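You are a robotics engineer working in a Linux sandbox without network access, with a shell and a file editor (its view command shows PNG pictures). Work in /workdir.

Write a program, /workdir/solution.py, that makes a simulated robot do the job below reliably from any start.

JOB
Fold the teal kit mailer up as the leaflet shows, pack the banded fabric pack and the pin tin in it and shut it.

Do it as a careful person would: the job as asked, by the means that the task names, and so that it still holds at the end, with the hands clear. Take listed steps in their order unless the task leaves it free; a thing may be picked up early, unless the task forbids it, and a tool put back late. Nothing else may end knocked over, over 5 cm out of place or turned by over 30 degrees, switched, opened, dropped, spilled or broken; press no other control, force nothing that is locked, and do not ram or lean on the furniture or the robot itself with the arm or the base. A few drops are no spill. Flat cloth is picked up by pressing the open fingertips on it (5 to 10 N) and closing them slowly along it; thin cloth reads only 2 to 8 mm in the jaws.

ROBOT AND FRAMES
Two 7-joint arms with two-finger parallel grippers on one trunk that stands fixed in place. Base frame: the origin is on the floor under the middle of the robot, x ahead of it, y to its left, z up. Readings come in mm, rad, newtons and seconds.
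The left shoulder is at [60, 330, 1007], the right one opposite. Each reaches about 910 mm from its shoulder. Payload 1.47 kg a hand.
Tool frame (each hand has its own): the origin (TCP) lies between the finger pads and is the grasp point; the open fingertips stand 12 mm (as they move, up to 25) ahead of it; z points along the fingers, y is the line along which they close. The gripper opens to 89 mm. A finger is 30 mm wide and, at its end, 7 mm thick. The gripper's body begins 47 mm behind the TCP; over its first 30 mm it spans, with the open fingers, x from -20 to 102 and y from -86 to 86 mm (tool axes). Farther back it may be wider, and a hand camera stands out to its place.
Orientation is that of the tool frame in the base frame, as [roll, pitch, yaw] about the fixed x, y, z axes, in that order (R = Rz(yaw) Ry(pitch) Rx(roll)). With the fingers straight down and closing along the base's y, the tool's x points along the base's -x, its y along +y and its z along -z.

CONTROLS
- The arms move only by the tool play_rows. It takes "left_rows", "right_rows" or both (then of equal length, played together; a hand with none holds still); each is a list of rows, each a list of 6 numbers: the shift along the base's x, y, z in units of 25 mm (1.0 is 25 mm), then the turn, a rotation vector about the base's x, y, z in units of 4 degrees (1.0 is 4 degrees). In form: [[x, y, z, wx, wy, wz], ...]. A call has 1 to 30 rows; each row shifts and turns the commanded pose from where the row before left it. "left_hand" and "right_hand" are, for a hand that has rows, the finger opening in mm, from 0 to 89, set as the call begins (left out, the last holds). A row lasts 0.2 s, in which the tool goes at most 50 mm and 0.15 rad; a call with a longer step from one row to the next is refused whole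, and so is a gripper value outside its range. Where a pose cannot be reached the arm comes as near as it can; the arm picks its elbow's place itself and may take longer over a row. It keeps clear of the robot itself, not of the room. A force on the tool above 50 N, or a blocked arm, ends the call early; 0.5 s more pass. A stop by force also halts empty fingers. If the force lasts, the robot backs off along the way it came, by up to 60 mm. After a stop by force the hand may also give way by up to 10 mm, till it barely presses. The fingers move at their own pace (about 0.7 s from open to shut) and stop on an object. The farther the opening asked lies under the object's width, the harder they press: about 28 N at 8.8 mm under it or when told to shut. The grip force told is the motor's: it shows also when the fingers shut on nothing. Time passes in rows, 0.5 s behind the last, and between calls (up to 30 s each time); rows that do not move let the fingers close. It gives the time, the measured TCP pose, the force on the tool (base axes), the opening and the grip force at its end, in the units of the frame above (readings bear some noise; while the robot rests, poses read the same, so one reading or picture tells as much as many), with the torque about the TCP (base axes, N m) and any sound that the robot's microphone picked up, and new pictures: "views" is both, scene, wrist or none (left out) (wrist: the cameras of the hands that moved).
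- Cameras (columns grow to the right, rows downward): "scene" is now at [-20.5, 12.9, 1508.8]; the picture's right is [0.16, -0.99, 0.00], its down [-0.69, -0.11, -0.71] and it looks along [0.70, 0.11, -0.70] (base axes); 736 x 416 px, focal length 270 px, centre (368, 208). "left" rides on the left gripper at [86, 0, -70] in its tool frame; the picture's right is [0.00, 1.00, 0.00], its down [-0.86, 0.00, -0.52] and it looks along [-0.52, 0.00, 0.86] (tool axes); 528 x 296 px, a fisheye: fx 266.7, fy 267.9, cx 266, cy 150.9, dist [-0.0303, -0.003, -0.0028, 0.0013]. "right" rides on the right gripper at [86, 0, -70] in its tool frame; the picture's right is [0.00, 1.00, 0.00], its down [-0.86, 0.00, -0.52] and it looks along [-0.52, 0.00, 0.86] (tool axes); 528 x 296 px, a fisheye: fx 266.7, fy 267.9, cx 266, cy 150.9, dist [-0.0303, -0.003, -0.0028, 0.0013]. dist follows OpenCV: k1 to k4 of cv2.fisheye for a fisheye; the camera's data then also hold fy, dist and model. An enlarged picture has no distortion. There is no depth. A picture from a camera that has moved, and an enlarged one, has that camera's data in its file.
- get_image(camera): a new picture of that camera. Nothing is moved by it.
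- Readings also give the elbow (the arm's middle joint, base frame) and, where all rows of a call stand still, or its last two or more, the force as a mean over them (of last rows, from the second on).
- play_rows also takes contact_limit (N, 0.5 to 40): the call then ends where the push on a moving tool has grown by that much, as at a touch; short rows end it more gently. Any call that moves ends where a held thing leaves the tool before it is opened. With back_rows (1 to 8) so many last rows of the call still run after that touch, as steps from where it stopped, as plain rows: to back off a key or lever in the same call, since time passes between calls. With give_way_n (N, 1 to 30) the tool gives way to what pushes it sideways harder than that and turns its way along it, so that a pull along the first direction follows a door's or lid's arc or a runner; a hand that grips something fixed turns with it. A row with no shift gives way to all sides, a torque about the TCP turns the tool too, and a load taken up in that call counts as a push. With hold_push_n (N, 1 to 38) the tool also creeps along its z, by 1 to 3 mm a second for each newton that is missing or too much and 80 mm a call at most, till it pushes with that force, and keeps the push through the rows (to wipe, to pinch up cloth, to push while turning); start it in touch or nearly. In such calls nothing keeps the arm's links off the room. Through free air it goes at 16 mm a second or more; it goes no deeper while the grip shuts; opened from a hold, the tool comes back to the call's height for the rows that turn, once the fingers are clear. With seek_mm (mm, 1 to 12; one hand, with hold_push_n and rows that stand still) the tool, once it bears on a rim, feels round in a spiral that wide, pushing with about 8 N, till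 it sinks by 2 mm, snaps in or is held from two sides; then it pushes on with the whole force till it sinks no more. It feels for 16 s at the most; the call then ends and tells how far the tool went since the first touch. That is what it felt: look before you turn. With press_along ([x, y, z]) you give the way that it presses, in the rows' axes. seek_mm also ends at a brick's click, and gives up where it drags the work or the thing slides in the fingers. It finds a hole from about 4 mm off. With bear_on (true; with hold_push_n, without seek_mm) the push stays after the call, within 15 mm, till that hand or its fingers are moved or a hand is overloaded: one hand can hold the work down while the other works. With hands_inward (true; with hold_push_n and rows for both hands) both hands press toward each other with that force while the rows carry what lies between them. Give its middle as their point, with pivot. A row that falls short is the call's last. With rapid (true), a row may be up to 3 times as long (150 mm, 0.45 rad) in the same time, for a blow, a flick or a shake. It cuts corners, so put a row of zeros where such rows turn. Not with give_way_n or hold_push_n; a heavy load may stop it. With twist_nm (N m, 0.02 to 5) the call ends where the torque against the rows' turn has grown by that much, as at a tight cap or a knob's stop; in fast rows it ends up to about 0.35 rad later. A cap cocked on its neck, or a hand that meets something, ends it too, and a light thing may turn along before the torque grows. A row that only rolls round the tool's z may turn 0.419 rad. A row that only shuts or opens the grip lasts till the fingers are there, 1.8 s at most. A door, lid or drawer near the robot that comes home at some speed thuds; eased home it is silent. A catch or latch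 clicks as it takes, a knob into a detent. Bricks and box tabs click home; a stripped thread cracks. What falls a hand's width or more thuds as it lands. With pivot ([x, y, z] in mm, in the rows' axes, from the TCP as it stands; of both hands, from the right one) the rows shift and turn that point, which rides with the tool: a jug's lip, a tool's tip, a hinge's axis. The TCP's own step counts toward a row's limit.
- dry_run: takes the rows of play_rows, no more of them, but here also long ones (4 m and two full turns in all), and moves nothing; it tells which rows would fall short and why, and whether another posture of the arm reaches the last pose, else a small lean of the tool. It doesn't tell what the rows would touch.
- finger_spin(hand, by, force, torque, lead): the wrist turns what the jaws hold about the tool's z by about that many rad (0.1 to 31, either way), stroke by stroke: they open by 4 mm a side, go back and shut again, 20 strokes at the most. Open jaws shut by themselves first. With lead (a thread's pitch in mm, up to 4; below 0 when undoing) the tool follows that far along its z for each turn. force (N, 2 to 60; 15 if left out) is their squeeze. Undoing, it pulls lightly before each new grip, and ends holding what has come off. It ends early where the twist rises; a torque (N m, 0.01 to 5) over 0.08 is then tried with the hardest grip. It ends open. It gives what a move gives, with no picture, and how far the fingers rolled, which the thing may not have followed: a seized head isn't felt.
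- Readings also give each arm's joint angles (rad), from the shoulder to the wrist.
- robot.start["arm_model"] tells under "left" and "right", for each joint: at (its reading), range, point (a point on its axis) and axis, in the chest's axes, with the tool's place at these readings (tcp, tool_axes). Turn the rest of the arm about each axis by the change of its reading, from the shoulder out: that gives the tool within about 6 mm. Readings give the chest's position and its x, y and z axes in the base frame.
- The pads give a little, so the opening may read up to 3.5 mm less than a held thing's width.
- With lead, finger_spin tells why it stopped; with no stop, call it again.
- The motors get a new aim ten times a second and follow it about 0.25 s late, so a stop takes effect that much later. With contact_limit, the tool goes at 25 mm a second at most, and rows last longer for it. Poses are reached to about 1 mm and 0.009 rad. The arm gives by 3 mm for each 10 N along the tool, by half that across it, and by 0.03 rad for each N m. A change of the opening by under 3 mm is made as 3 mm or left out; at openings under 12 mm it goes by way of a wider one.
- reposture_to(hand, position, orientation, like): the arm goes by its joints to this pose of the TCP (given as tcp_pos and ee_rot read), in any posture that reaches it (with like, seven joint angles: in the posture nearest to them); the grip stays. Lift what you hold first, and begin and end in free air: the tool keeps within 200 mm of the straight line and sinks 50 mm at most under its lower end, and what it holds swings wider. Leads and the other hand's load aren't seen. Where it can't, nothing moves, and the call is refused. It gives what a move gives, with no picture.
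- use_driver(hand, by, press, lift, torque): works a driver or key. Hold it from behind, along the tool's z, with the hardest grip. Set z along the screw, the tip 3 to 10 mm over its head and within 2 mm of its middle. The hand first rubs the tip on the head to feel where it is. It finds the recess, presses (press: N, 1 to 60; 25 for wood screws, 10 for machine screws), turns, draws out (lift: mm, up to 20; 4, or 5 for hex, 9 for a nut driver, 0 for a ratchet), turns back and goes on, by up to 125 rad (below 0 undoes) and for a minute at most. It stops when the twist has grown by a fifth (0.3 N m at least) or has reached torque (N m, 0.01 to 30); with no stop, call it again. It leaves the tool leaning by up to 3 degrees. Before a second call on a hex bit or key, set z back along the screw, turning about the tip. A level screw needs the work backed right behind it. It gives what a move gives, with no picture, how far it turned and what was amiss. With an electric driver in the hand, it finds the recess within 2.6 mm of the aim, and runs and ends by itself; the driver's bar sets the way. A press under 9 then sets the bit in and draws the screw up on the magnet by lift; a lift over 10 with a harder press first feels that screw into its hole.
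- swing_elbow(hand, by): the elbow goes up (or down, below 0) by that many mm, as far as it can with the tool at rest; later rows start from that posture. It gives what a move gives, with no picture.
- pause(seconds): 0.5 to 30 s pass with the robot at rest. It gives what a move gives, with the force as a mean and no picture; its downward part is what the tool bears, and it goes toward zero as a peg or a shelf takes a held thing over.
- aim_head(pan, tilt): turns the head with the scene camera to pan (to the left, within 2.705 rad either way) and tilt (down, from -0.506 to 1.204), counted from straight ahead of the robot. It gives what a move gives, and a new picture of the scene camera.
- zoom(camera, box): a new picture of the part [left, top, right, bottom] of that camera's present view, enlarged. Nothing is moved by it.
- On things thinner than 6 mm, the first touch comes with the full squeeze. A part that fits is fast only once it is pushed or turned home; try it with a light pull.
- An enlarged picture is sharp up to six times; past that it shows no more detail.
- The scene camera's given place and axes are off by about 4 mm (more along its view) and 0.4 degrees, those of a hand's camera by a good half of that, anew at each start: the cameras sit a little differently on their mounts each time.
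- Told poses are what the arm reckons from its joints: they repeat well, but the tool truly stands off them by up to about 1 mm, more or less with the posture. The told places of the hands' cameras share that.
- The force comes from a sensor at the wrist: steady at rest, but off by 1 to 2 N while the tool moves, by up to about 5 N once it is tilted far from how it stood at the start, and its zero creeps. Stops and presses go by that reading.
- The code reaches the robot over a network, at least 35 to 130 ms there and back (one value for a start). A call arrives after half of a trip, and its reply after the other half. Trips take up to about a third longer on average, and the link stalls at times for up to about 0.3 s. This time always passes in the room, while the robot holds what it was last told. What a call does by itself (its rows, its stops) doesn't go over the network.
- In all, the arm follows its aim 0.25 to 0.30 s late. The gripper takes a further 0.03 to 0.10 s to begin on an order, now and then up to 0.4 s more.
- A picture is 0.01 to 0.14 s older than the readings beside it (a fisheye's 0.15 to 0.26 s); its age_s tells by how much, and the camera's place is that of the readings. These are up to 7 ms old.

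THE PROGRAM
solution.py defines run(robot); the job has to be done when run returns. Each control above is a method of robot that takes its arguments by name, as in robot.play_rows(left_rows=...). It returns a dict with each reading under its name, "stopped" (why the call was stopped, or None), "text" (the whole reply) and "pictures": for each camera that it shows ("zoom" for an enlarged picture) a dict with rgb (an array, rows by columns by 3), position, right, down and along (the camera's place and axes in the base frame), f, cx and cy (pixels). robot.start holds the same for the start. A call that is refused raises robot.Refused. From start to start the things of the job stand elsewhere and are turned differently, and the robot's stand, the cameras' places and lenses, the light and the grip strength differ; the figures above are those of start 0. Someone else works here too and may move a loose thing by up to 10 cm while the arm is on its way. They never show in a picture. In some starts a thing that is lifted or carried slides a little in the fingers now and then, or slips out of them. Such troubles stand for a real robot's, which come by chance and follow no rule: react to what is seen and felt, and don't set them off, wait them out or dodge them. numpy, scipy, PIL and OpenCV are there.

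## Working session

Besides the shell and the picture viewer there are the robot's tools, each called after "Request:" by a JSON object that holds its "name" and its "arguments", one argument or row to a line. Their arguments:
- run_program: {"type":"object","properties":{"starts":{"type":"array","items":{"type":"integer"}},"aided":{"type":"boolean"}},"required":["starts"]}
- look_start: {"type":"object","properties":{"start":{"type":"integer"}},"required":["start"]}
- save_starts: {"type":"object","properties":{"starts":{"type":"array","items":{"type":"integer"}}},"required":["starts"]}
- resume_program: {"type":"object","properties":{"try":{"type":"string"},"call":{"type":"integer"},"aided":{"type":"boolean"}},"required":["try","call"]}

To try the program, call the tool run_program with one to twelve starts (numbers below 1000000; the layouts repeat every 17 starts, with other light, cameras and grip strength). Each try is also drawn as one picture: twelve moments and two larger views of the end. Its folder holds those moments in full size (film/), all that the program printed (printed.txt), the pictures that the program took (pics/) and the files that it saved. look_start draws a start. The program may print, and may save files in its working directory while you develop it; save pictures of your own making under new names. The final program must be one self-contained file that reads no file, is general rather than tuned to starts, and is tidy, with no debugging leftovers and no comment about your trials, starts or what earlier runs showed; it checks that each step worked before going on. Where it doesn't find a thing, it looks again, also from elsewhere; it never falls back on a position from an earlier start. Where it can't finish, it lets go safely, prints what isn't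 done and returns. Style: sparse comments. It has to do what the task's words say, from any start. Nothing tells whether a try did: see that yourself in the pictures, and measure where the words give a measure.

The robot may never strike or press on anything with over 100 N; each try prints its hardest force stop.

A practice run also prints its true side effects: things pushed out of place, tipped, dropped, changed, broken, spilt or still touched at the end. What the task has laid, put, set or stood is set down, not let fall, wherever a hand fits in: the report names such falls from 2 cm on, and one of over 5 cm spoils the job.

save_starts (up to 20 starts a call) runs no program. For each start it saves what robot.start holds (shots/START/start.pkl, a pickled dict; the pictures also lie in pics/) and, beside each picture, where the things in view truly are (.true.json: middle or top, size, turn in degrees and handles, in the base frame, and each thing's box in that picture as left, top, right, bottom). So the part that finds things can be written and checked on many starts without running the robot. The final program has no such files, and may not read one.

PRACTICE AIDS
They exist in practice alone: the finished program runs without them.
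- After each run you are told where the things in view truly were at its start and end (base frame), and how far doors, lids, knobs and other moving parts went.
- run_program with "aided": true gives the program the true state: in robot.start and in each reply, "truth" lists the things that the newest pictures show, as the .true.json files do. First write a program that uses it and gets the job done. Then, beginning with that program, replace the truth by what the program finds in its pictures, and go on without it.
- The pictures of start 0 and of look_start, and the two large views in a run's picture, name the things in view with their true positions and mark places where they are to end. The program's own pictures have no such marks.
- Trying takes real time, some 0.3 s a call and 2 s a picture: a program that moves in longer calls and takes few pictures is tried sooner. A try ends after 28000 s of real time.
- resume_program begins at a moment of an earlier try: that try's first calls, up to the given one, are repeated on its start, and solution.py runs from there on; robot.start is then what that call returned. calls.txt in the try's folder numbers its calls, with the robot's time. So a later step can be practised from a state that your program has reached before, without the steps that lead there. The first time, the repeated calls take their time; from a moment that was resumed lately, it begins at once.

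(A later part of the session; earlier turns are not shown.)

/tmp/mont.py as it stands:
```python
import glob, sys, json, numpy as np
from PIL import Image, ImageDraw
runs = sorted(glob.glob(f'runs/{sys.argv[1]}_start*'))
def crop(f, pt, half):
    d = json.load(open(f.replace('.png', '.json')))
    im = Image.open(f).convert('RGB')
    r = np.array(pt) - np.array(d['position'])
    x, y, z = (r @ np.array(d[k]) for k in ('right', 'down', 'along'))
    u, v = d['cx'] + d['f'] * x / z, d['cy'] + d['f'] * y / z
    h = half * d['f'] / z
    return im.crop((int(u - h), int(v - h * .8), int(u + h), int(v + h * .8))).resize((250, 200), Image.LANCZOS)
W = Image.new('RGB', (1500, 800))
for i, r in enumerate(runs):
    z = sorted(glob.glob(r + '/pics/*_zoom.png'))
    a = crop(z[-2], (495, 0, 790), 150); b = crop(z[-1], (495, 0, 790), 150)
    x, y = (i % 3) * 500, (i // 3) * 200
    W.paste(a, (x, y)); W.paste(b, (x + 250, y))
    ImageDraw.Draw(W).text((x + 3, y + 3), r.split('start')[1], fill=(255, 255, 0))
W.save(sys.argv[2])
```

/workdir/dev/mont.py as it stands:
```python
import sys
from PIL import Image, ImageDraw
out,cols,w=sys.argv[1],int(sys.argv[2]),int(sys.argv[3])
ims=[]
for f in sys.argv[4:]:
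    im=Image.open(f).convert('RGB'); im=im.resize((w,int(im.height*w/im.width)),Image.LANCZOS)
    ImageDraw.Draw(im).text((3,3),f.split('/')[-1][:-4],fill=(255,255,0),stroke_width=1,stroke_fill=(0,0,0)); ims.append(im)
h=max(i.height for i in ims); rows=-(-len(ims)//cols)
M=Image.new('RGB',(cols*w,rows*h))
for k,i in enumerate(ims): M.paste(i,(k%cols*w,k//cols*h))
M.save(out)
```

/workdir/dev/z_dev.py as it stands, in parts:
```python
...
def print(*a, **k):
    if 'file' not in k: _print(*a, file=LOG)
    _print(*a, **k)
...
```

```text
truly, parts that move: teal kit mailer left front ear turns from 90 (shut) to 0 (open) degrees: -0 at the start, -4.5 to 159.3 on the way, 89.5 at the end; teal kit mailer left inner wall turns from 90 (shut) to 0 (open) degrees: 0 at the start, 0 to 107.4 on the way, 87.2 at the end; teal kit mailer left back ear turns from 90 (shut) to 0 (open) degrees: 0 at the start, -40.9 to 158.5 on the way, 89.5 at the end; teal kit mailer left wall top turns from 90 (shut) to 0 (open) degrees: 0 at the start, 0 to 98.8 on the way, 92.1 at the end; teal kit mailer front wall turns from 90 (shut) to 0 (open) degrees: 0 at the start, 0 to 137 on the way, 89.3 at the end; teal kit mailer left outer wall turns from 90 (shut) to 0 (open) degrees: -0 at the start, -0.1 to 90.4 on the way, 89.6 at the end; teal kit mailer left lid wing turns from 90 (shut) to 0 (open) degrees: 0 at the start, -0.3 to 164.1 on the way, 97.6 at the end; teal kit mailer back wall turns from 90 (shut) to 0 (open) degrees: -0 at the start, -0.2 to 150.9 on the way, 91 at the end
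The mailer is folded, packed and shut.

start 2020: the program ran to its end; ended at 1054 s after 493 calls; force stops 2, the hardest at 50 N; side effects: none; picture: runs/065_start2020/film.png
truly, at the start (base frame, mm): teal kit mailer middle [645.0, 36.0, 741.0], turned 138.0 degrees; banded fabric pack middle [549.0, 347.0, 749.0], turned 62.0 degrees; teal kit mailer inside top [642.0, 33.0, 743.0], turned 138.0 degrees; pin tin middle [623.0, -282.0, 749.0], turned -79.0 degrees; teal kit mailer tuck flap middle [472.0, -155.0, 741.0], turned to -0.0 degrees (shut 90.0, open 0.0); teal kit mailer lid middle [527.0, -93.0, 741.0], turned to -0.0 degrees (shut 90.0, open 0.0); teal kit mailer right lid wing middle [453.0, -26.0, 741.0], turned to 0.0 degrees (shut 90.0, open 0.0); teal kit mailer right inner wall middle [505.0, 163.0, 741.0], turned to 0.0 degrees (shut 90.0, open 0.0); teal kit mailer right wall top middle [530.0, 140.0, 741.0], turned to 0.0 degrees (shut 90.0, open 0.0); teal kit mailer left lid wing middle [601.0, -161.0, 741.0], turned to 0.0 degrees (shut 90.0, open 0.0); teal kit mailer right outer wall middle [556.0, 116.0, 741.0], turned to -0.0 degrees (shut 90.0, open 0.0); teal kit mailer back wall middle [585.0, -29.0, 741.0], turned to -0.0 degrees (shut 90.0, open 0.0); teal kit mailer right back ear middle [505.0, 46.0, 741.0], turned to 0.0 degrees (shut 90.0, open 0.0); teal kit mailer right front ear middle [622.0, 174.0, 741.0], turned to -0.0 degrees (shut 90.0, open 0.0); teal kit mailer left back ear middle [668.0, -102.0, 741.0], turned to 0.0 degrees (shut 90.0, open 0.0); teal kit mailer front wall middle [704.0, 101.0, 741.0], turned to 0.0 degrees (shut 90.0, open 0.0)
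truly, at the end (base frame, mm): teal kit mailer middle [491.0, 1.0, 741.0], turned -91.0 degrees; banded fabric pack middle [495.0, 31.0, 752.0], turned 2.0 degrees; teal kit mailer inside top [495.0, 1.0, 743.0], turned -91.0 degrees; pin tin middle [490.0, -35.0, 752.0], turned 0.0 degrees; teal kit mailer left wall top middle [492.0, 86.0, 804.0], turned to 92.3 degrees (shut 90.0, open 0.0); teal kit mailer right wall top middle [490.0, -84.0, 804.0], turned to 92.9 degrees (shut 90.0, open 0.0); teal kit mailer left front ear middle [460.0, 87.0, 772.0], turned to 89.5 degrees (shut 90.0, open 0.0); teal kit mailer right front ear middle [458.0, -83.0, 772.0], turned to 89.5 degrees (shut 90.0, open 0.0); teal kit mailer left outer wall middle [492.0, 90.0, 773.0], turned to 89.6 degrees (shut 90.0, open 0.0); teal kit mailer right outer wall middle [490.0, -87.0, 773.0], turned to 89.6 degrees (shut 90.0, open 0.0); teal kit mailer left inner wall middle [492.0, 83.0, 773.0], turned to 87.0 degrees (shut 90.0, open 0.0); teal kit mailer left lid wing middle [492.0, 75.0, 781.0], turned to 98.5 degrees (shut 90.0, open 0.0); teal kit mailer right inner wall middle [490.0, -80.0, 773.0], turned to 86.4 degrees (shut 90.0, open 0.0); teal kit mailer right lid wing middle [490.0, -73.0, 781.0], turned to 97.7 degrees (shut 90.0, open 0.0); teal kit mailer left back ear middle [523.0, 86.0, 771.0], turned to 89.5 degrees (shut 90.0, open 0.0); teal kit mailer right back ear middle [521.0, -84.0, 771.0], turned to 89.5 degrees (shut 90.0, open 0.0)
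truly, parts that move: teal kit mailer tuck flap turns from 90 (shut) to 0 (open) degrees: -0 at the start, -0.6 to 112 on the way, 90 at the end; teal kit mailer lid turns from 90 (shut) to 0 (open) degrees: -0 at the start, -1.5 to 89.6 on the way, 89.6 at the end; teal kit mailer right lid wing turns from 90 (shut) to 0 (open) degrees: 0 at the start, 0 to 164.3 on the way, 97.7 at the end; teal kit mailer right inner wall turns from 90 (shut) to 0 (open) degrees: 0 at the start, 0 to 110.3 on the way, 86.4 at the end; teal kit mailer right wall top turns from 90 (shut) to 0 (open) degrees: 0 at the start, -0.6 to 99.6 on the way, 92.9 at the end; teal kit mailer left lid wing turns from 90 (shut) to 0 (open) degrees: 0 at the start, -0.2 to 165.7 on the way, 98.5 at the end; teal kit mailer right outer wall turns from 90 (shut) to 0 (open) degrees: -0 at the start, -0.1 to 90.4 on the way, 89.6 at the end; teal kit mailer back wall turns from 90 (shut) to 0 (open) degrees: -0 at the start, -0.1 to 150.7 on the way, 91 at the end
The mailer is folded, packed and shut.

start 2021: the program ran to its end; ended at 1031 s after 476 calls; force stops 1, the hardest at 50 N; side effects: none; picture: runs/065_start2021/film.png
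truly, at the start (base frame, mm): teal kit mailer middle [598.0, -109.0, 741.0], turned -28.0 degrees; banded fabric pack middle [574.0, 272.0, 749.0], turned 92.0 degrees; teal kit mailer inside top [599.0, -105.0, 743.0], turned -28.0 degrees; pin tin middle [645.0, -364.0, 749.0], turned -65.0 degrees; teal kit mailer left back ear middle [541.0, 19.0, 741.0], turned to 0.0 degrees (shut 90.0, open 0.0); teal kit mailer left lid wing middle [591.0, 92.0, 741.0], turned to 0.0 degrees (shut 90.0, open 0.0); teal kit mailer left inner wall middle [430.0, -20.0, 741.0], turned to 0.0 degrees (shut 90.0, open 0.0); teal kit mailer left wall top middle [461.0, -36.0, 741.0], turned to 0.0 degrees (shut 90.0, open 0.0); teal kit mailer left outer wall middle [491.0, -53.0, 741.0], turned to -0.0 degrees (shut 90.0, open 0.0); teal kit mailer lid middle [679.0, 45.0, 741.0], turned to -0.0 degrees (shut 90.0, open 0.0); teal kit mailer back wall middle [639.0, -31.0, 741.0], turned to -0.0 degrees (shut 90.0, open 0.0); teal kit mailer left front ear middle [460.0, -134.0, 741.0], turned to -0.0 degrees (shut 90.0, open 0.0); teal kit mailer tuck flap middle [718.0, 118.0, 741.0], turned to -0.0 degrees (shut 90.0, open 0.0); teal kit mailer front wall middle [556.0, -186.0, 741.0], turned to 0.0 degrees (shut 90.0, open 0.0); teal kit mailer right lid wing middle [768.0, -1.0, 741.0], turned to 0.0 degrees (shut 90.0, open 0.0); teal kit mailer right back ear middle [735.0, -84.0, 741.0], turned to 0.0 degrees (shut 90.0, open 0.0)
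truly, at the end (base frame, mm): teal kit mailer middle [488.0, 4.0, 741.0], turned -93.0 degrees; banded fabric pack middle [492.0, 33.0, 752.0], turned 0.0 degrees; teal kit mailer inside top [492.0, 4.0, 743.0], turned -93.0 degrees; pin tin middle [486.0, -33.0, 752.0], turned -3.0 degrees; teal kit mailer left wall top middle [492.0, 90.0, 804.0], turned to 92.4 degrees (shut 90.0, open 0.0); teal kit mailer right wall top middle [484.0, -81.0, 804.0], turned to 92.8 degrees (shut 90.0, open 0.0); teal kit mailer left front ear middle [460.0, 91.0, 772.0], turned to 89.5 degrees (shut 90.0, open 0.0); teal kit mailer left outer wall middle [492.0, 93.0, 773.0], turned to 89.6 degrees (shut 90.0, open 0.0); teal kit mailer right front ear middle [453.0, -79.0, 772.0], turned to 89.5 degrees (shut 90.0, open 0.0); teal kit mailer left inner wall middle [492.0, 86.0, 773.0], turned to 87.0 degrees (shut 90.0, open 0.0); teal kit mailer right outer wall middle [484.0, -84.0, 773.0], turned to 89.6 degrees (shut 90.0, open 0.0); teal kit mailer left lid wing middle [492.0, 78.0, 780.0], turned to 98.6 degrees (shut 90.0, open 0.0); teal kit mailer right inner wall middle [485.0, -77.0, 773.0], turned to 86.5 degrees (shut 90.0, open 0.0); teal kit mailer right lid wing middle [486.0, -69.0, 780.0], turned to 98.3 degrees (shut 90.0, open 0.0); teal kit mailer left back ear middle [523.0, 88.0, 771.0], turned to 89.5 degrees (shut 90.0, open 0.0); teal kit mailer lid middle [488.0, 4.0, 803.0], turned to 90.6 degrees (shut 90.0, open 0.0)
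truly, parts that move: teal kit mailer left back ear turns from 90 (shut) to 0 (open) degrees: 0 at the start, -41.1 to 159.3 on the way, 89.5 at the end; teal kit mailer left lid wing turns from 90 (shut) to 0 (open) degrees: 0 at the start, 0 to 165.7 on the way, 98.6 at the end; teal kit mailer left inner wall turns from 90 (shut) to 0 (open) degrees: 0 at the start, 0 to 110.7 on the way, 87 at the end; teal kit mailer left wall top turns from 90 (shut) to 0 (open) degrees: 0 at the start, -0.1 to 98.8 on the way, 92.4 at the end; teal kit mailer left outer wall turns from 90 (shut) to 0 (open) degrees: -0 at the start, -0 to 90.4 on the way, 89.6 at the end; teal kit mailer lid turns from 90 (shut) to 0 (open) degrees: -0 at the start, -1.7 to 90.6 on the way, 90.6 at the end; teal kit mailer back wall turns from 90 (shut) to 0 (open) degrees: -0 at the start, -0.2 to 151 on the way, 91 at the end; teal kit mailer left front ear turns from 90 (shut) to 0 (open) degrees: -0 at the start, -5.7 to 160.8 on the way, 89.5 at the end
The mailer is folded, packed and shut.

start 2022: the program ran to its end; ended at 944 s after 451 calls; force stops 0; side effects: none; picture: runs/065_start2022/film.png
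truly, at the start (base frame, mm): teal kit mailer middle [563.0, 11.0, 741.0], turned -129.0 degrees; banded fabric pack middle [569.0, 301.0, 749.0], turned 21.0 degrees; teal kit mailer inside top [566.0, 9.0, 743.0], turned -129.0 degrees; pin tin middle [640.0, -354.0, 749.0], turned -118.0 degrees; teal kit mailer right inner wall middle [442.0, -135.0, 741.0], turned to 0.0 degrees (shut 90.0, open 0.0); teal kit mailer right wall top middle [464.0, -109.0, 741.0], turned to 0.0 degrees (shut 90.0, open 0.0); teal kit mailer right outer wall middle [486.0, -82.0, 741.0], turned to -0.0 degrees (shut 90.0, open 0.0); teal kit mailer right back ear middle [560.0, -129.0, 741.0], turned to 0.0 degrees (shut 90.0, open 0.0); teal kit mailer right front ear middle [426.0, -19.0, 741.0], turned to -0.0 degrees (shut 90.0, open 0.0); teal kit mailer front wall middle [495.0, 67.0, 741.0], turned to 0.0 degrees (shut 90.0, open 0.0); teal kit mailer right lid wing middle [634.0, -177.0, 741.0], turned to 0.0 degrees (shut 90.0, open 0.0); teal kit mailer left front ear middle [565.0, 151.0, 741.0], turned to -0.0 degrees (shut 90.0, open 0.0); teal kit mailer back wall middle [631.0, -45.0, 741.0], turned to -0.0 degrees (shut 90.0, open 0.0); teal kit mailer lid middle [697.0, -100.0, 741.0], turned to -0.0 degrees (shut 90.0, open 0.0); teal kit mailer left outer wall middle [639.0, 104.0, 741.0], turned to -0.0 degrees (shut 90.0, open 0.0); teal kit mailer left wall top middle [661.0, 131.0, 741.0], turned to 0.0 degrees (shut 90.0, open 0.0)
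truly, at the end (base frame, mm): teal kit mailer middle [486.0, 1.0, 741.0], turned -91.0 degrees; banded fabric pack middle [490.0, 31.0, 752.0], turned 0.0 degrees; teal kit mailer inside top [490.0, 1.0, 743.0], turned -91.0 degrees; pin tin middle [487.0, -35.0, 752.0], turned -2.0 degrees; teal kit mailer left wall top middle [488.0, 86.0, 804.0], turned to 91.5 degrees (shut 90.0, open 0.0); teal kit mailer right wall top middle [484.0, -84.0, 804.0], turned to 93.0 degrees (shut 90.0, open 0.0); teal kit mailer left front ear middle [456.0, 87.0, 772.0], turned to 89.5 degrees (shut 90.0, open 0.0); teal kit mailer right front ear middle [452.0, -83.0, 772.0], turned to 89.5 degrees (shut 90.0, open 0.0); teal kit mailer left outer wall middle [488.0, 89.0, 773.0], turned to 89.6 degrees (shut 90.0, open 0.0); teal kit mailer right outer wall middle [484.0, -88.0, 773.0], turned to 89.6 degrees (shut 90.0, open 0.0); teal kit mailer left inner wall middle [488.0, 82.0, 773.0], turned to 87.9 degrees (shut 90.0, open 0.0); teal kit mailer right inner wall middle [484.0, -80.0, 773.0], turned to 86.4 degrees (shut 90.0, open 0.0); teal kit mailer left lid wing middle [488.0, 75.0, 780.0], turned to 97.9 degrees (shut 90.0, open 0.0); teal kit mailer right lid wing middle [485.0, -72.0, 780.0], turned to 99.0 degrees (shut 90.0, open 0.0); teal kit mailer right back ear middle [515.0, -85.0, 771.0], turned to 89.5 degrees (shut 90.0, open 0.0); teal kit mailer left back ear middle [519.0, 85.0, 771.0], turned to 89.5 degrees (shut 90.0, open 0.0)
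truly, parts that move: teal kit mailer right inner wall turns from 90 (shut) to 0 (open) degrees: 0 at the start, 0 to 106.4 on the way, 86.4 at the end; teal kit mailer right wall top turns from 90 (shut) to 0 (open) degrees: 0 at the start, -0.6 to 99.5 on the way, 93 at the end; teal kit mailer right outer wall turns from 90 (shut) to 0 (open) degrees: -0 at the start, -0.1 to 90.4 on the way, 89.6 at the end; teal kit mailer right back ear turns from 90 (shut) to 0 (open) degrees: 0 at the start, -41 to 159.9 on the way, 89.5 at the end; teal kit mailer right front ear turns from 90 (shut) to 0 (open) degrees: -0 at the start, -6.4 to 158.8 on the way, 89.5 at the end; teal kit mailer front wall turns from 90 (shut) to 0 (open) degrees: 0 at the start, 0 to 138 on the way, 89.3 at the end; teal kit mailer right lid wing turns from 90 (shut) to 0 (open) degrees: 0 at the start, 0 to 166.4 on the way, 99 at the end; teal kit mailer left front ear turns from 90 (shut) to 0 (open) degrees: -0 at the start, -6.4 to 159.7 on the way, 89.5 at the end
The mailer is folded, packed and shut.

start 2023: the program ran to its end; ended at 1020 s after 481 calls; force stops 1, the hardest at 50 N; side effects: none; picture: runs/065_start2023/film.png
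truly, at the start (base frame, mm): teal kit mailer middle [599.0, 100.0, 741.0], turned -86.0 degrees; banded fabric pack middle [642.0, 407.0, 749.0], turned -108.0 degrees; teal kit mailer inside top [603.0, 101.0, 743.0], turned -86.0 degrees; pin tin middle [687.0, -250.0, 749.0], turned -109.0 degrees; teal kit mailer left front ear middle [505.0, 204.0, 741.0], turned to -0.0 degrees (shut 90.0, open 0.0); teal kit mailer front wall middle [511.0, 95.0, 741.0], turned to 0.0 degrees (shut 90.0, open 0.0); teal kit mailer left outer wall middle [591.0, 220.0, 741.0], turned to -0.0 degrees (shut 90.0, open 0.0); teal kit mailer left wall top middle [589.0, 255.0, 741.0], turned to 0.0 degrees (shut 90.0, open 0.0); teal kit mailer left inner wall middle [586.0, 289.0, 741.0], turned to 0.0 degrees (shut 90.0, open 0.0); teal kit mailer right front ear middle [520.0, -15.0, 741.0], turned to -0.0 degrees (shut 90.0, open 0.0); teal kit mailer left back ear middle [678.0, 216.0, 741.0], turned to 0.0 degrees (shut 90.0, open 0.0); teal kit mailer back wall middle [687.0, 106.0, 741.0], turned to -0.0 degrees (shut 90.0, open 0.0); teal kit mailer right outer wall middle [607.0, -19.0, 741.0], turned to -0.0 degrees (shut 90.0, open 0.0); teal kit mailer right wall top middle [609.0, -54.0, 741.0], turned to 0.0 degrees (shut 90.0, open 0.0); teal kit mailer right back ear middle [693.0, -3.0, 741.0], turned to 0.0 degrees (shut 90.0, open 0.0)
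truly, at the end (base frame, mm): teal kit mailer middle [516.0, -1.0, 741.0], turned -92.0 degrees; banded fabric pack middle [521.0, 32.0, 752.0], turned 180.0 degrees; teal kit mailer inside top [520.0, -1.0, 743.0], turned -92.0 degrees; pin tin middle [518.0, -35.0, 752.0], turned -2.0 degrees; teal kit mailer right wall top middle [514.0, -86.0, 804.0], turned to 93.3 degrees (shut 90.0, open 0.0); teal kit mailer left wall top middle [519.0, 84.0, 804.0], turned to 92.2 degrees (shut 90.0, open 0.0); teal kit mailer right front ear middle [482.0, -85.0, 772.0], turned to 89.5 degrees (shut 90.0, open 0.0); teal kit mailer left front ear middle [487.0, 85.0, 772.0], turned to 89.5 degrees (shut 90.0, open 0.0); teal kit mailer right outer wall middle [514.0, -89.0, 773.0], turned to 89.6 degrees (shut 90.0, open 0.0); teal kit mailer left outer wall middle [519.0, 88.0, 773.0], turned to 89.6 degrees (shut 90.0, open 0.0); teal kit mailer right inner wall middle [514.0, -82.0, 773.0], turned to 86.0 degrees (shut 90.0, open 0.0); teal kit mailer left inner wall middle [519.0, 80.0, 773.0], turned to 87.1 degrees (shut 90.0, open 0.0); teal kit mailer right lid wing middle [515.0, -75.0, 780.0], turned to 97.2 degrees (shut 90.0, open 0.0); teal kit mailer left lid wing middle [519.0, 72.0, 780.0], turned to 99.4 degrees (shut 90.0, open 0.0); teal kit mailer right back ear middle [545.0, -87.0, 771.0], turned to 89.5 degrees (shut 90.0, open 0.0); teal kit mailer left back ear middle [550.0, 83.0, 771.0], turned to 89.5 degrees (shut 90.0, open 0.0)
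truly, parts that move: teal kit mailer left front ear turns from 90 (shut) to 0 (open) degrees: -0 at the start, -10.5 to 160.1 on the way, 89.5 at the end; teal kit mailer front wall turns from 90 (shut) to 0 (open) degrees: 0 at the start, 0 to 140 on the way, 89.2 at the end; teal kit mailer left outer wall turns from 90 (shut) to 0 (open) degrees: -0 at the start, -0 to 90.4 on the way, 89.6 at the end; teal kit mailer left wall top turns from 90 (shut) to 0 (open) degrees: 0 at the start, 0 to 98.9 on the way, 92.2 at the end; teal kit mailer left inner wall turns from 90 (shut) to 0 (open) degrees: 0 at the start, 0 to 107.1 on the way, 87.1 at the end; teal kit mailer right front ear turns from 90 (shut) to 0 (open) degrees: -0 at the start, -10.5 to 163.7 on the way, 89.5 at the end; teal kit mailer left back ear turns from 90 (shut) to 0 (open) degrees: 0 at the start, -41.5 to 158.6 on the way, 89.5 at the end; teal kit mailer back wall turns from 90 (shut) to 0 (open) degrees: -0 at the start, -0.2 to 151.1 on the way, 91.1 at the end
Trouble: stopped in row 6 (left hand): the force on the tool passed its limit at 50 N (the readings are from after the stop); the commanded pose is now the measured one
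Trouble: the fabric pack is not in the fingers
The mailer is folded, packed and shut.
```

```bash
cd /workdir; python3 /tmp/mont.py 065 /tmp/m065.png; python3 - <<'E'
import itertools
def seq(r):
    L=[l.split() for l in open(f'/workdir/runs/{r}/calls.txt')]
    out=[]
    for k,g in itertools.groupby(L,key=lambda l:l[3]):
        g=list(g); out.append(f"{g[0][0]}:{k[:4]}x{len(g)}")
    return ' '.join(out)
for r in ('064_start2006','065_start2023'): print(r, seq(r),'\n')
E
```

```text
064_start2006 1:repox2 3:aim_x1 4:playx1 5:zoomx2 7:playx2 9:zoomx1 10:repox1 11:playx1 12:zoomx2 14:playx1 15:zoomx1 16:playx9 25:repox2 27:playx1 28:zoomx2 30:playx1 31:zoomx1 32:playx9 41:repox1 42:playx1 43:zoomx2 45:playx5 50:zoomx1 51:playx5 56:zoomx1 57:repox2 59:zoomx1 60:playx5 65:pausx1 66:playx6 72:repox1 73:playx3 76:repox1 77:zoomx1 78:repox2 80:zoomx1 81:playx25 106:repox1 107:playx3 110:repox1 111:zoomx1 112:repox2 114:zoomx1 115:playx5 120:pausx1 121:playx5 126:repox1 127:playx3 130:repox1 131:zoomx1 132:repox2 134:zoomx1 135:playx17 152:repox1 153:playx4 157:repox1 158:zoomx1 159:repox2 161:zoomx1 162:playx17 179:repox1 180:playx4 184:repox1 185:zoomx1 186:repox2 188:zoomx1 189:playx13 202:repox1 203:playx4 207:repox1 208:zoomx1 209:repox2 211:zoomx1 212:playx10 222:repox2 224:playx20 244:repox1 245:playx4 249:repox3 252:zoomx1 253:playx13 266:repox1 267:playx4 271:repox1 272:zoomx1 273:repox2 275:zoomx1 276:playx4 280:repox1 281:playx20 301:repox1 302:playx4 306:repox2 308:playx1 309:zoomx2 311:playx1 312:zoomx1 313:playx3 316:zoomx1 317:playx11 328:repox1 329:zoomx1 330:repox1 331:playx1 332:zoomx2 334:playx1 335:zoomx1 336:playx3 339:zoomx1 340:playx11 351:repox1 352:zoomx1 353:repox1 354:zoomx1 355:repox1 356:playx7 363:pausx1 364:playx4 368:repox1 369:playx4 373:repox1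 374:zoomx1 375:repox1 376:zoomx1 377:repox1 378:playx7 385:pausx1 386:playx4 390:repox1 391:playx4 395:repox1 396:zoomx2 398:repox1 399:playx4 403:repox1 404:playx9 413:repox1 414:playx3 417:repox1 418:zoomx1 419:repox1 420:zoomx1 421:repox1 422:playx12 434:repox1 435:playx3 438:repox1 439:zoomx1 

065_start2023 1:repox2 3:aim_x1 4:playx1 5:zoomx2 7:playx2 9:zoomx1 10:repox1 11:playx1 12:zoomx2 14:playx1 15:zoomx1 16:playx9 25:repox2 27:playx1 28:zoomx2 30:playx1 31:zoomx1 32:playx9 41:repox1 42:playx1 43:zoomx2 45:playx5 50:zoomx1 51:playx5 56:zoomx1 57:playx5 62:zoomx1 63:repox2 65:zoomx1 66:playx6 72:repox1 73:playx4 77:repox3 80:zoomx1 81:playx5 86:pausx1 87:playx6 93:repox1 94:playx3 97:repox1 98:zoomx1 99:repox2 101:zoomx1 102:playx25 127:repox1 128:playx3 131:repox1 132:zoomx1 133:repox2 135:zoomx1 136:playx5 141:pausx1 142:playx5 147:repox1 148:playx3 151:repox1 152:zoomx1 153:repox2 155:zoomx1 156:playx17 173:repox1 174:playx4 178:repox1 179:zoomx1 180:repox2 182:zoomx1 183:playx17 200:repox1 201:playx4 205:repox1 206:zoomx1 207:repox2 209:zoomx1 210:playx13 223:repox1 224:playx4 228:repox1 229:zoomx1 230:repox2 232:zoomx1 233:playx10 243:repox2 245:playx20 265:repox1 266:playx4 270:repox3 273:zoomx1 274:playx13 287:repox1 288:playx4 292:repox1 293:zoomx1 294:repox2 296:zoomx1 297:playx4 301:repox1 302:playx20 322:repox1 323:playx4 327:repox2 329:playx1 330:zoomx2 332:playx1 333:zoomx1 334:playx7 341:repox1 342:playx4 346:repox1 347:zoomx2 349:repox1 350:playx1 351:zoomx2 353:playx1 354:zoomx1 355:playx3 358:zoomx1 359:playx11 370:repox1 371:zoomx1 372:repox1 373:playx1 374:zoomx2 376:playx1 377:zoomx1 378:playx3 381:zoomx1 382:playx11 393:repox1 394:zoomx1 395:repox1 396:zoomx1 397:repox1 398:playx7 405:pausx1 406:playx4 410:repox1 411:playx4 415:repox1 416:zoomx1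 417:repox1 418:zoomx1 419:repox1 420:playx7 427:pausx1 428:playx4 432:repox1 433:playx4 437:repox1 438:zoomx2 440:repox1 441:playx4 445:repox1 446:playx9 455:repox1 456:playx3 459:repox1 460:zoomx1 461:repox1 462:zoomx1 463:repox1 464:playx12 476:repox1 477:playx3 480:repox1 481:zoomx1 
```

View /tmp/m065.png

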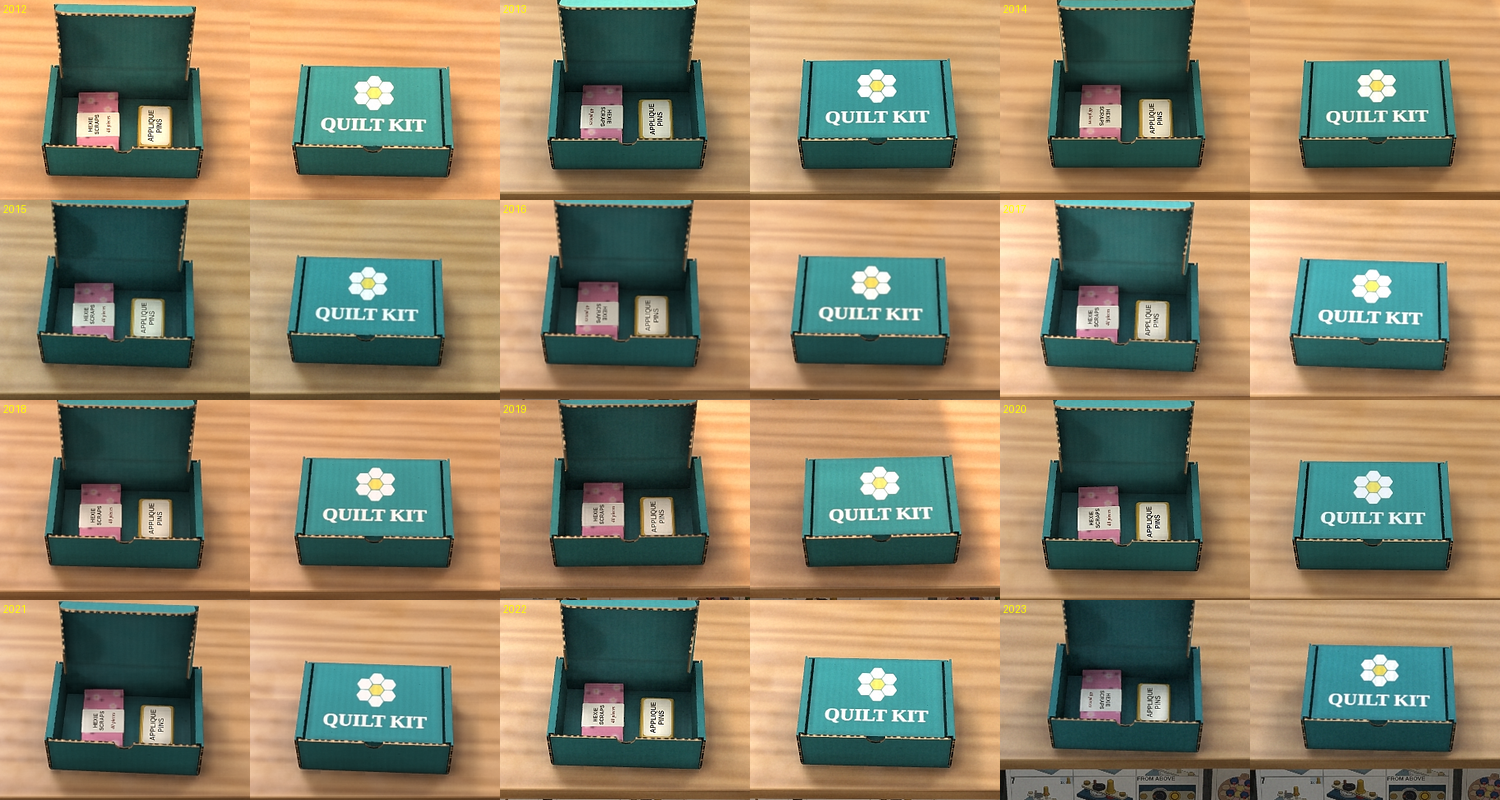

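View /workdir/runs/065_start2023/film.png

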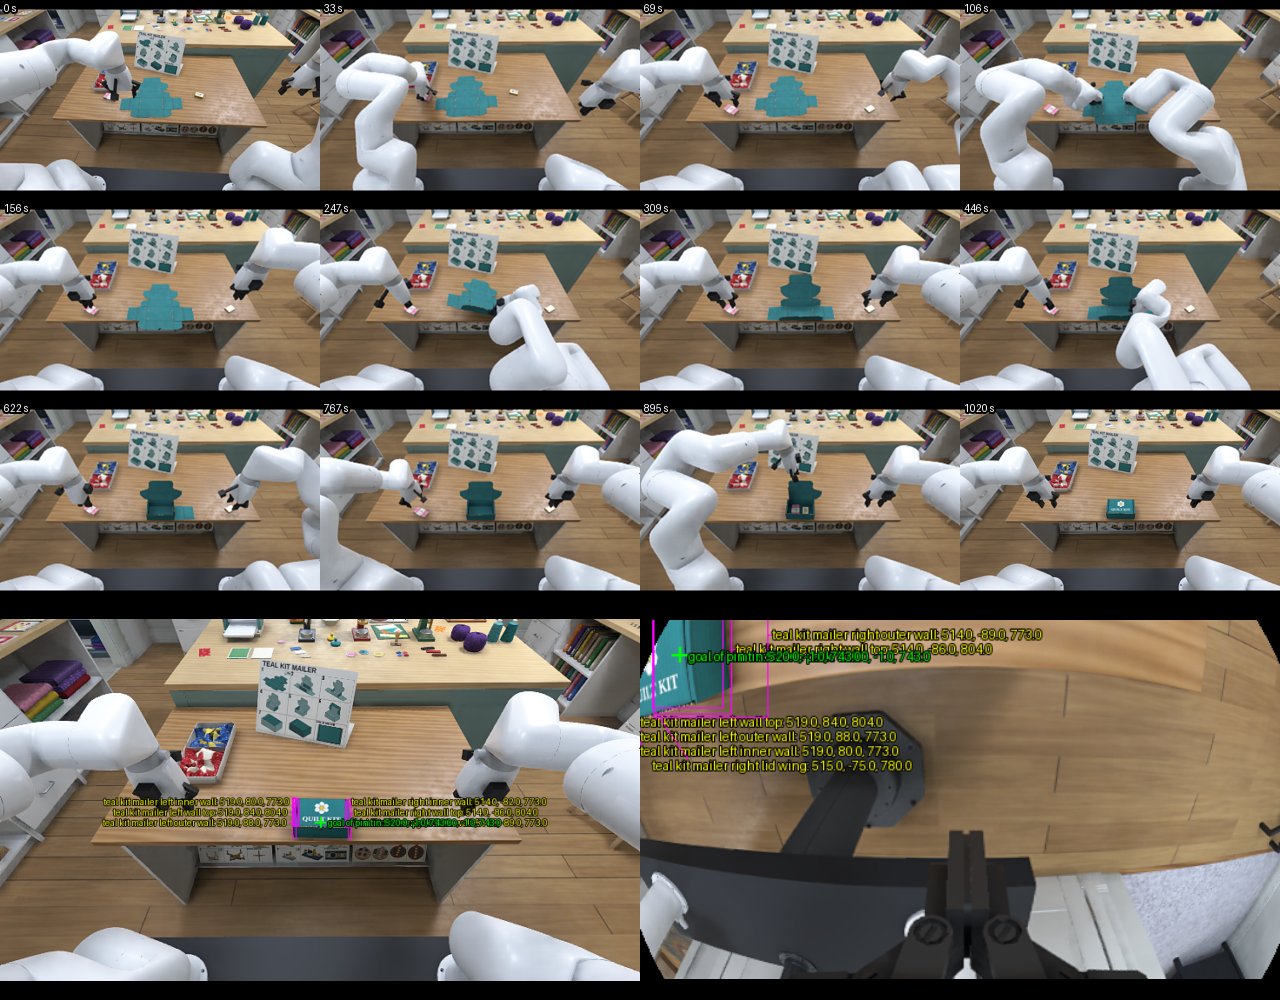

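```bash
cd /workdir; cmp solution.py runs/065_start2023/solution.py && cmp solution.py runs/064_start2000/solution.py && echo "same as tested"; grep -n -E "truth|open\(|pickle|\.save|imwrite" solution.py; grep -n "#" solution.py; grep -n "print(" solution.py; cat runs/06[45]_*/printed.txt | sort | uniq -c
```

```text
same as tested
74:# The hands
205:# The blank in its own frame: x to the lid, y to the left, z up from the table. Each panel is given
206:# with its parent, a point and the direction of its crease, and its outline.
240:# Seeing
252:# An ear's lower edge is left out, as it lines up with the side panel's.
375:# Hand poses in the box's frame
460:# The job
817:        # The pack is nearly as long as the box: nudging the lid with it lines the two up.
865:        # Up and forward again, or the elbow ends behind the shoulder.
926:                print('Trouble:', trouble)
954:            print('Not done:', ', '.join(name for name, *_ in plan[i:]))
956:    print('The mailer is folded, packed and shut.')
     24 The mailer is folded, packed and shut.
      1 Trouble: stopped in row 1 (right hand): the held thing left the tool; the commanded pose is now the measured one
      1 Trouble: stopped in row 6 (left hand): the force on the tool passed its limit at 50 N (the readings are from after the stop); the commanded pose is now the measured one
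      2 Trouble: the fabric pack is not in the fingers
      1 Trouble: the lid wing is not in the fingers
```

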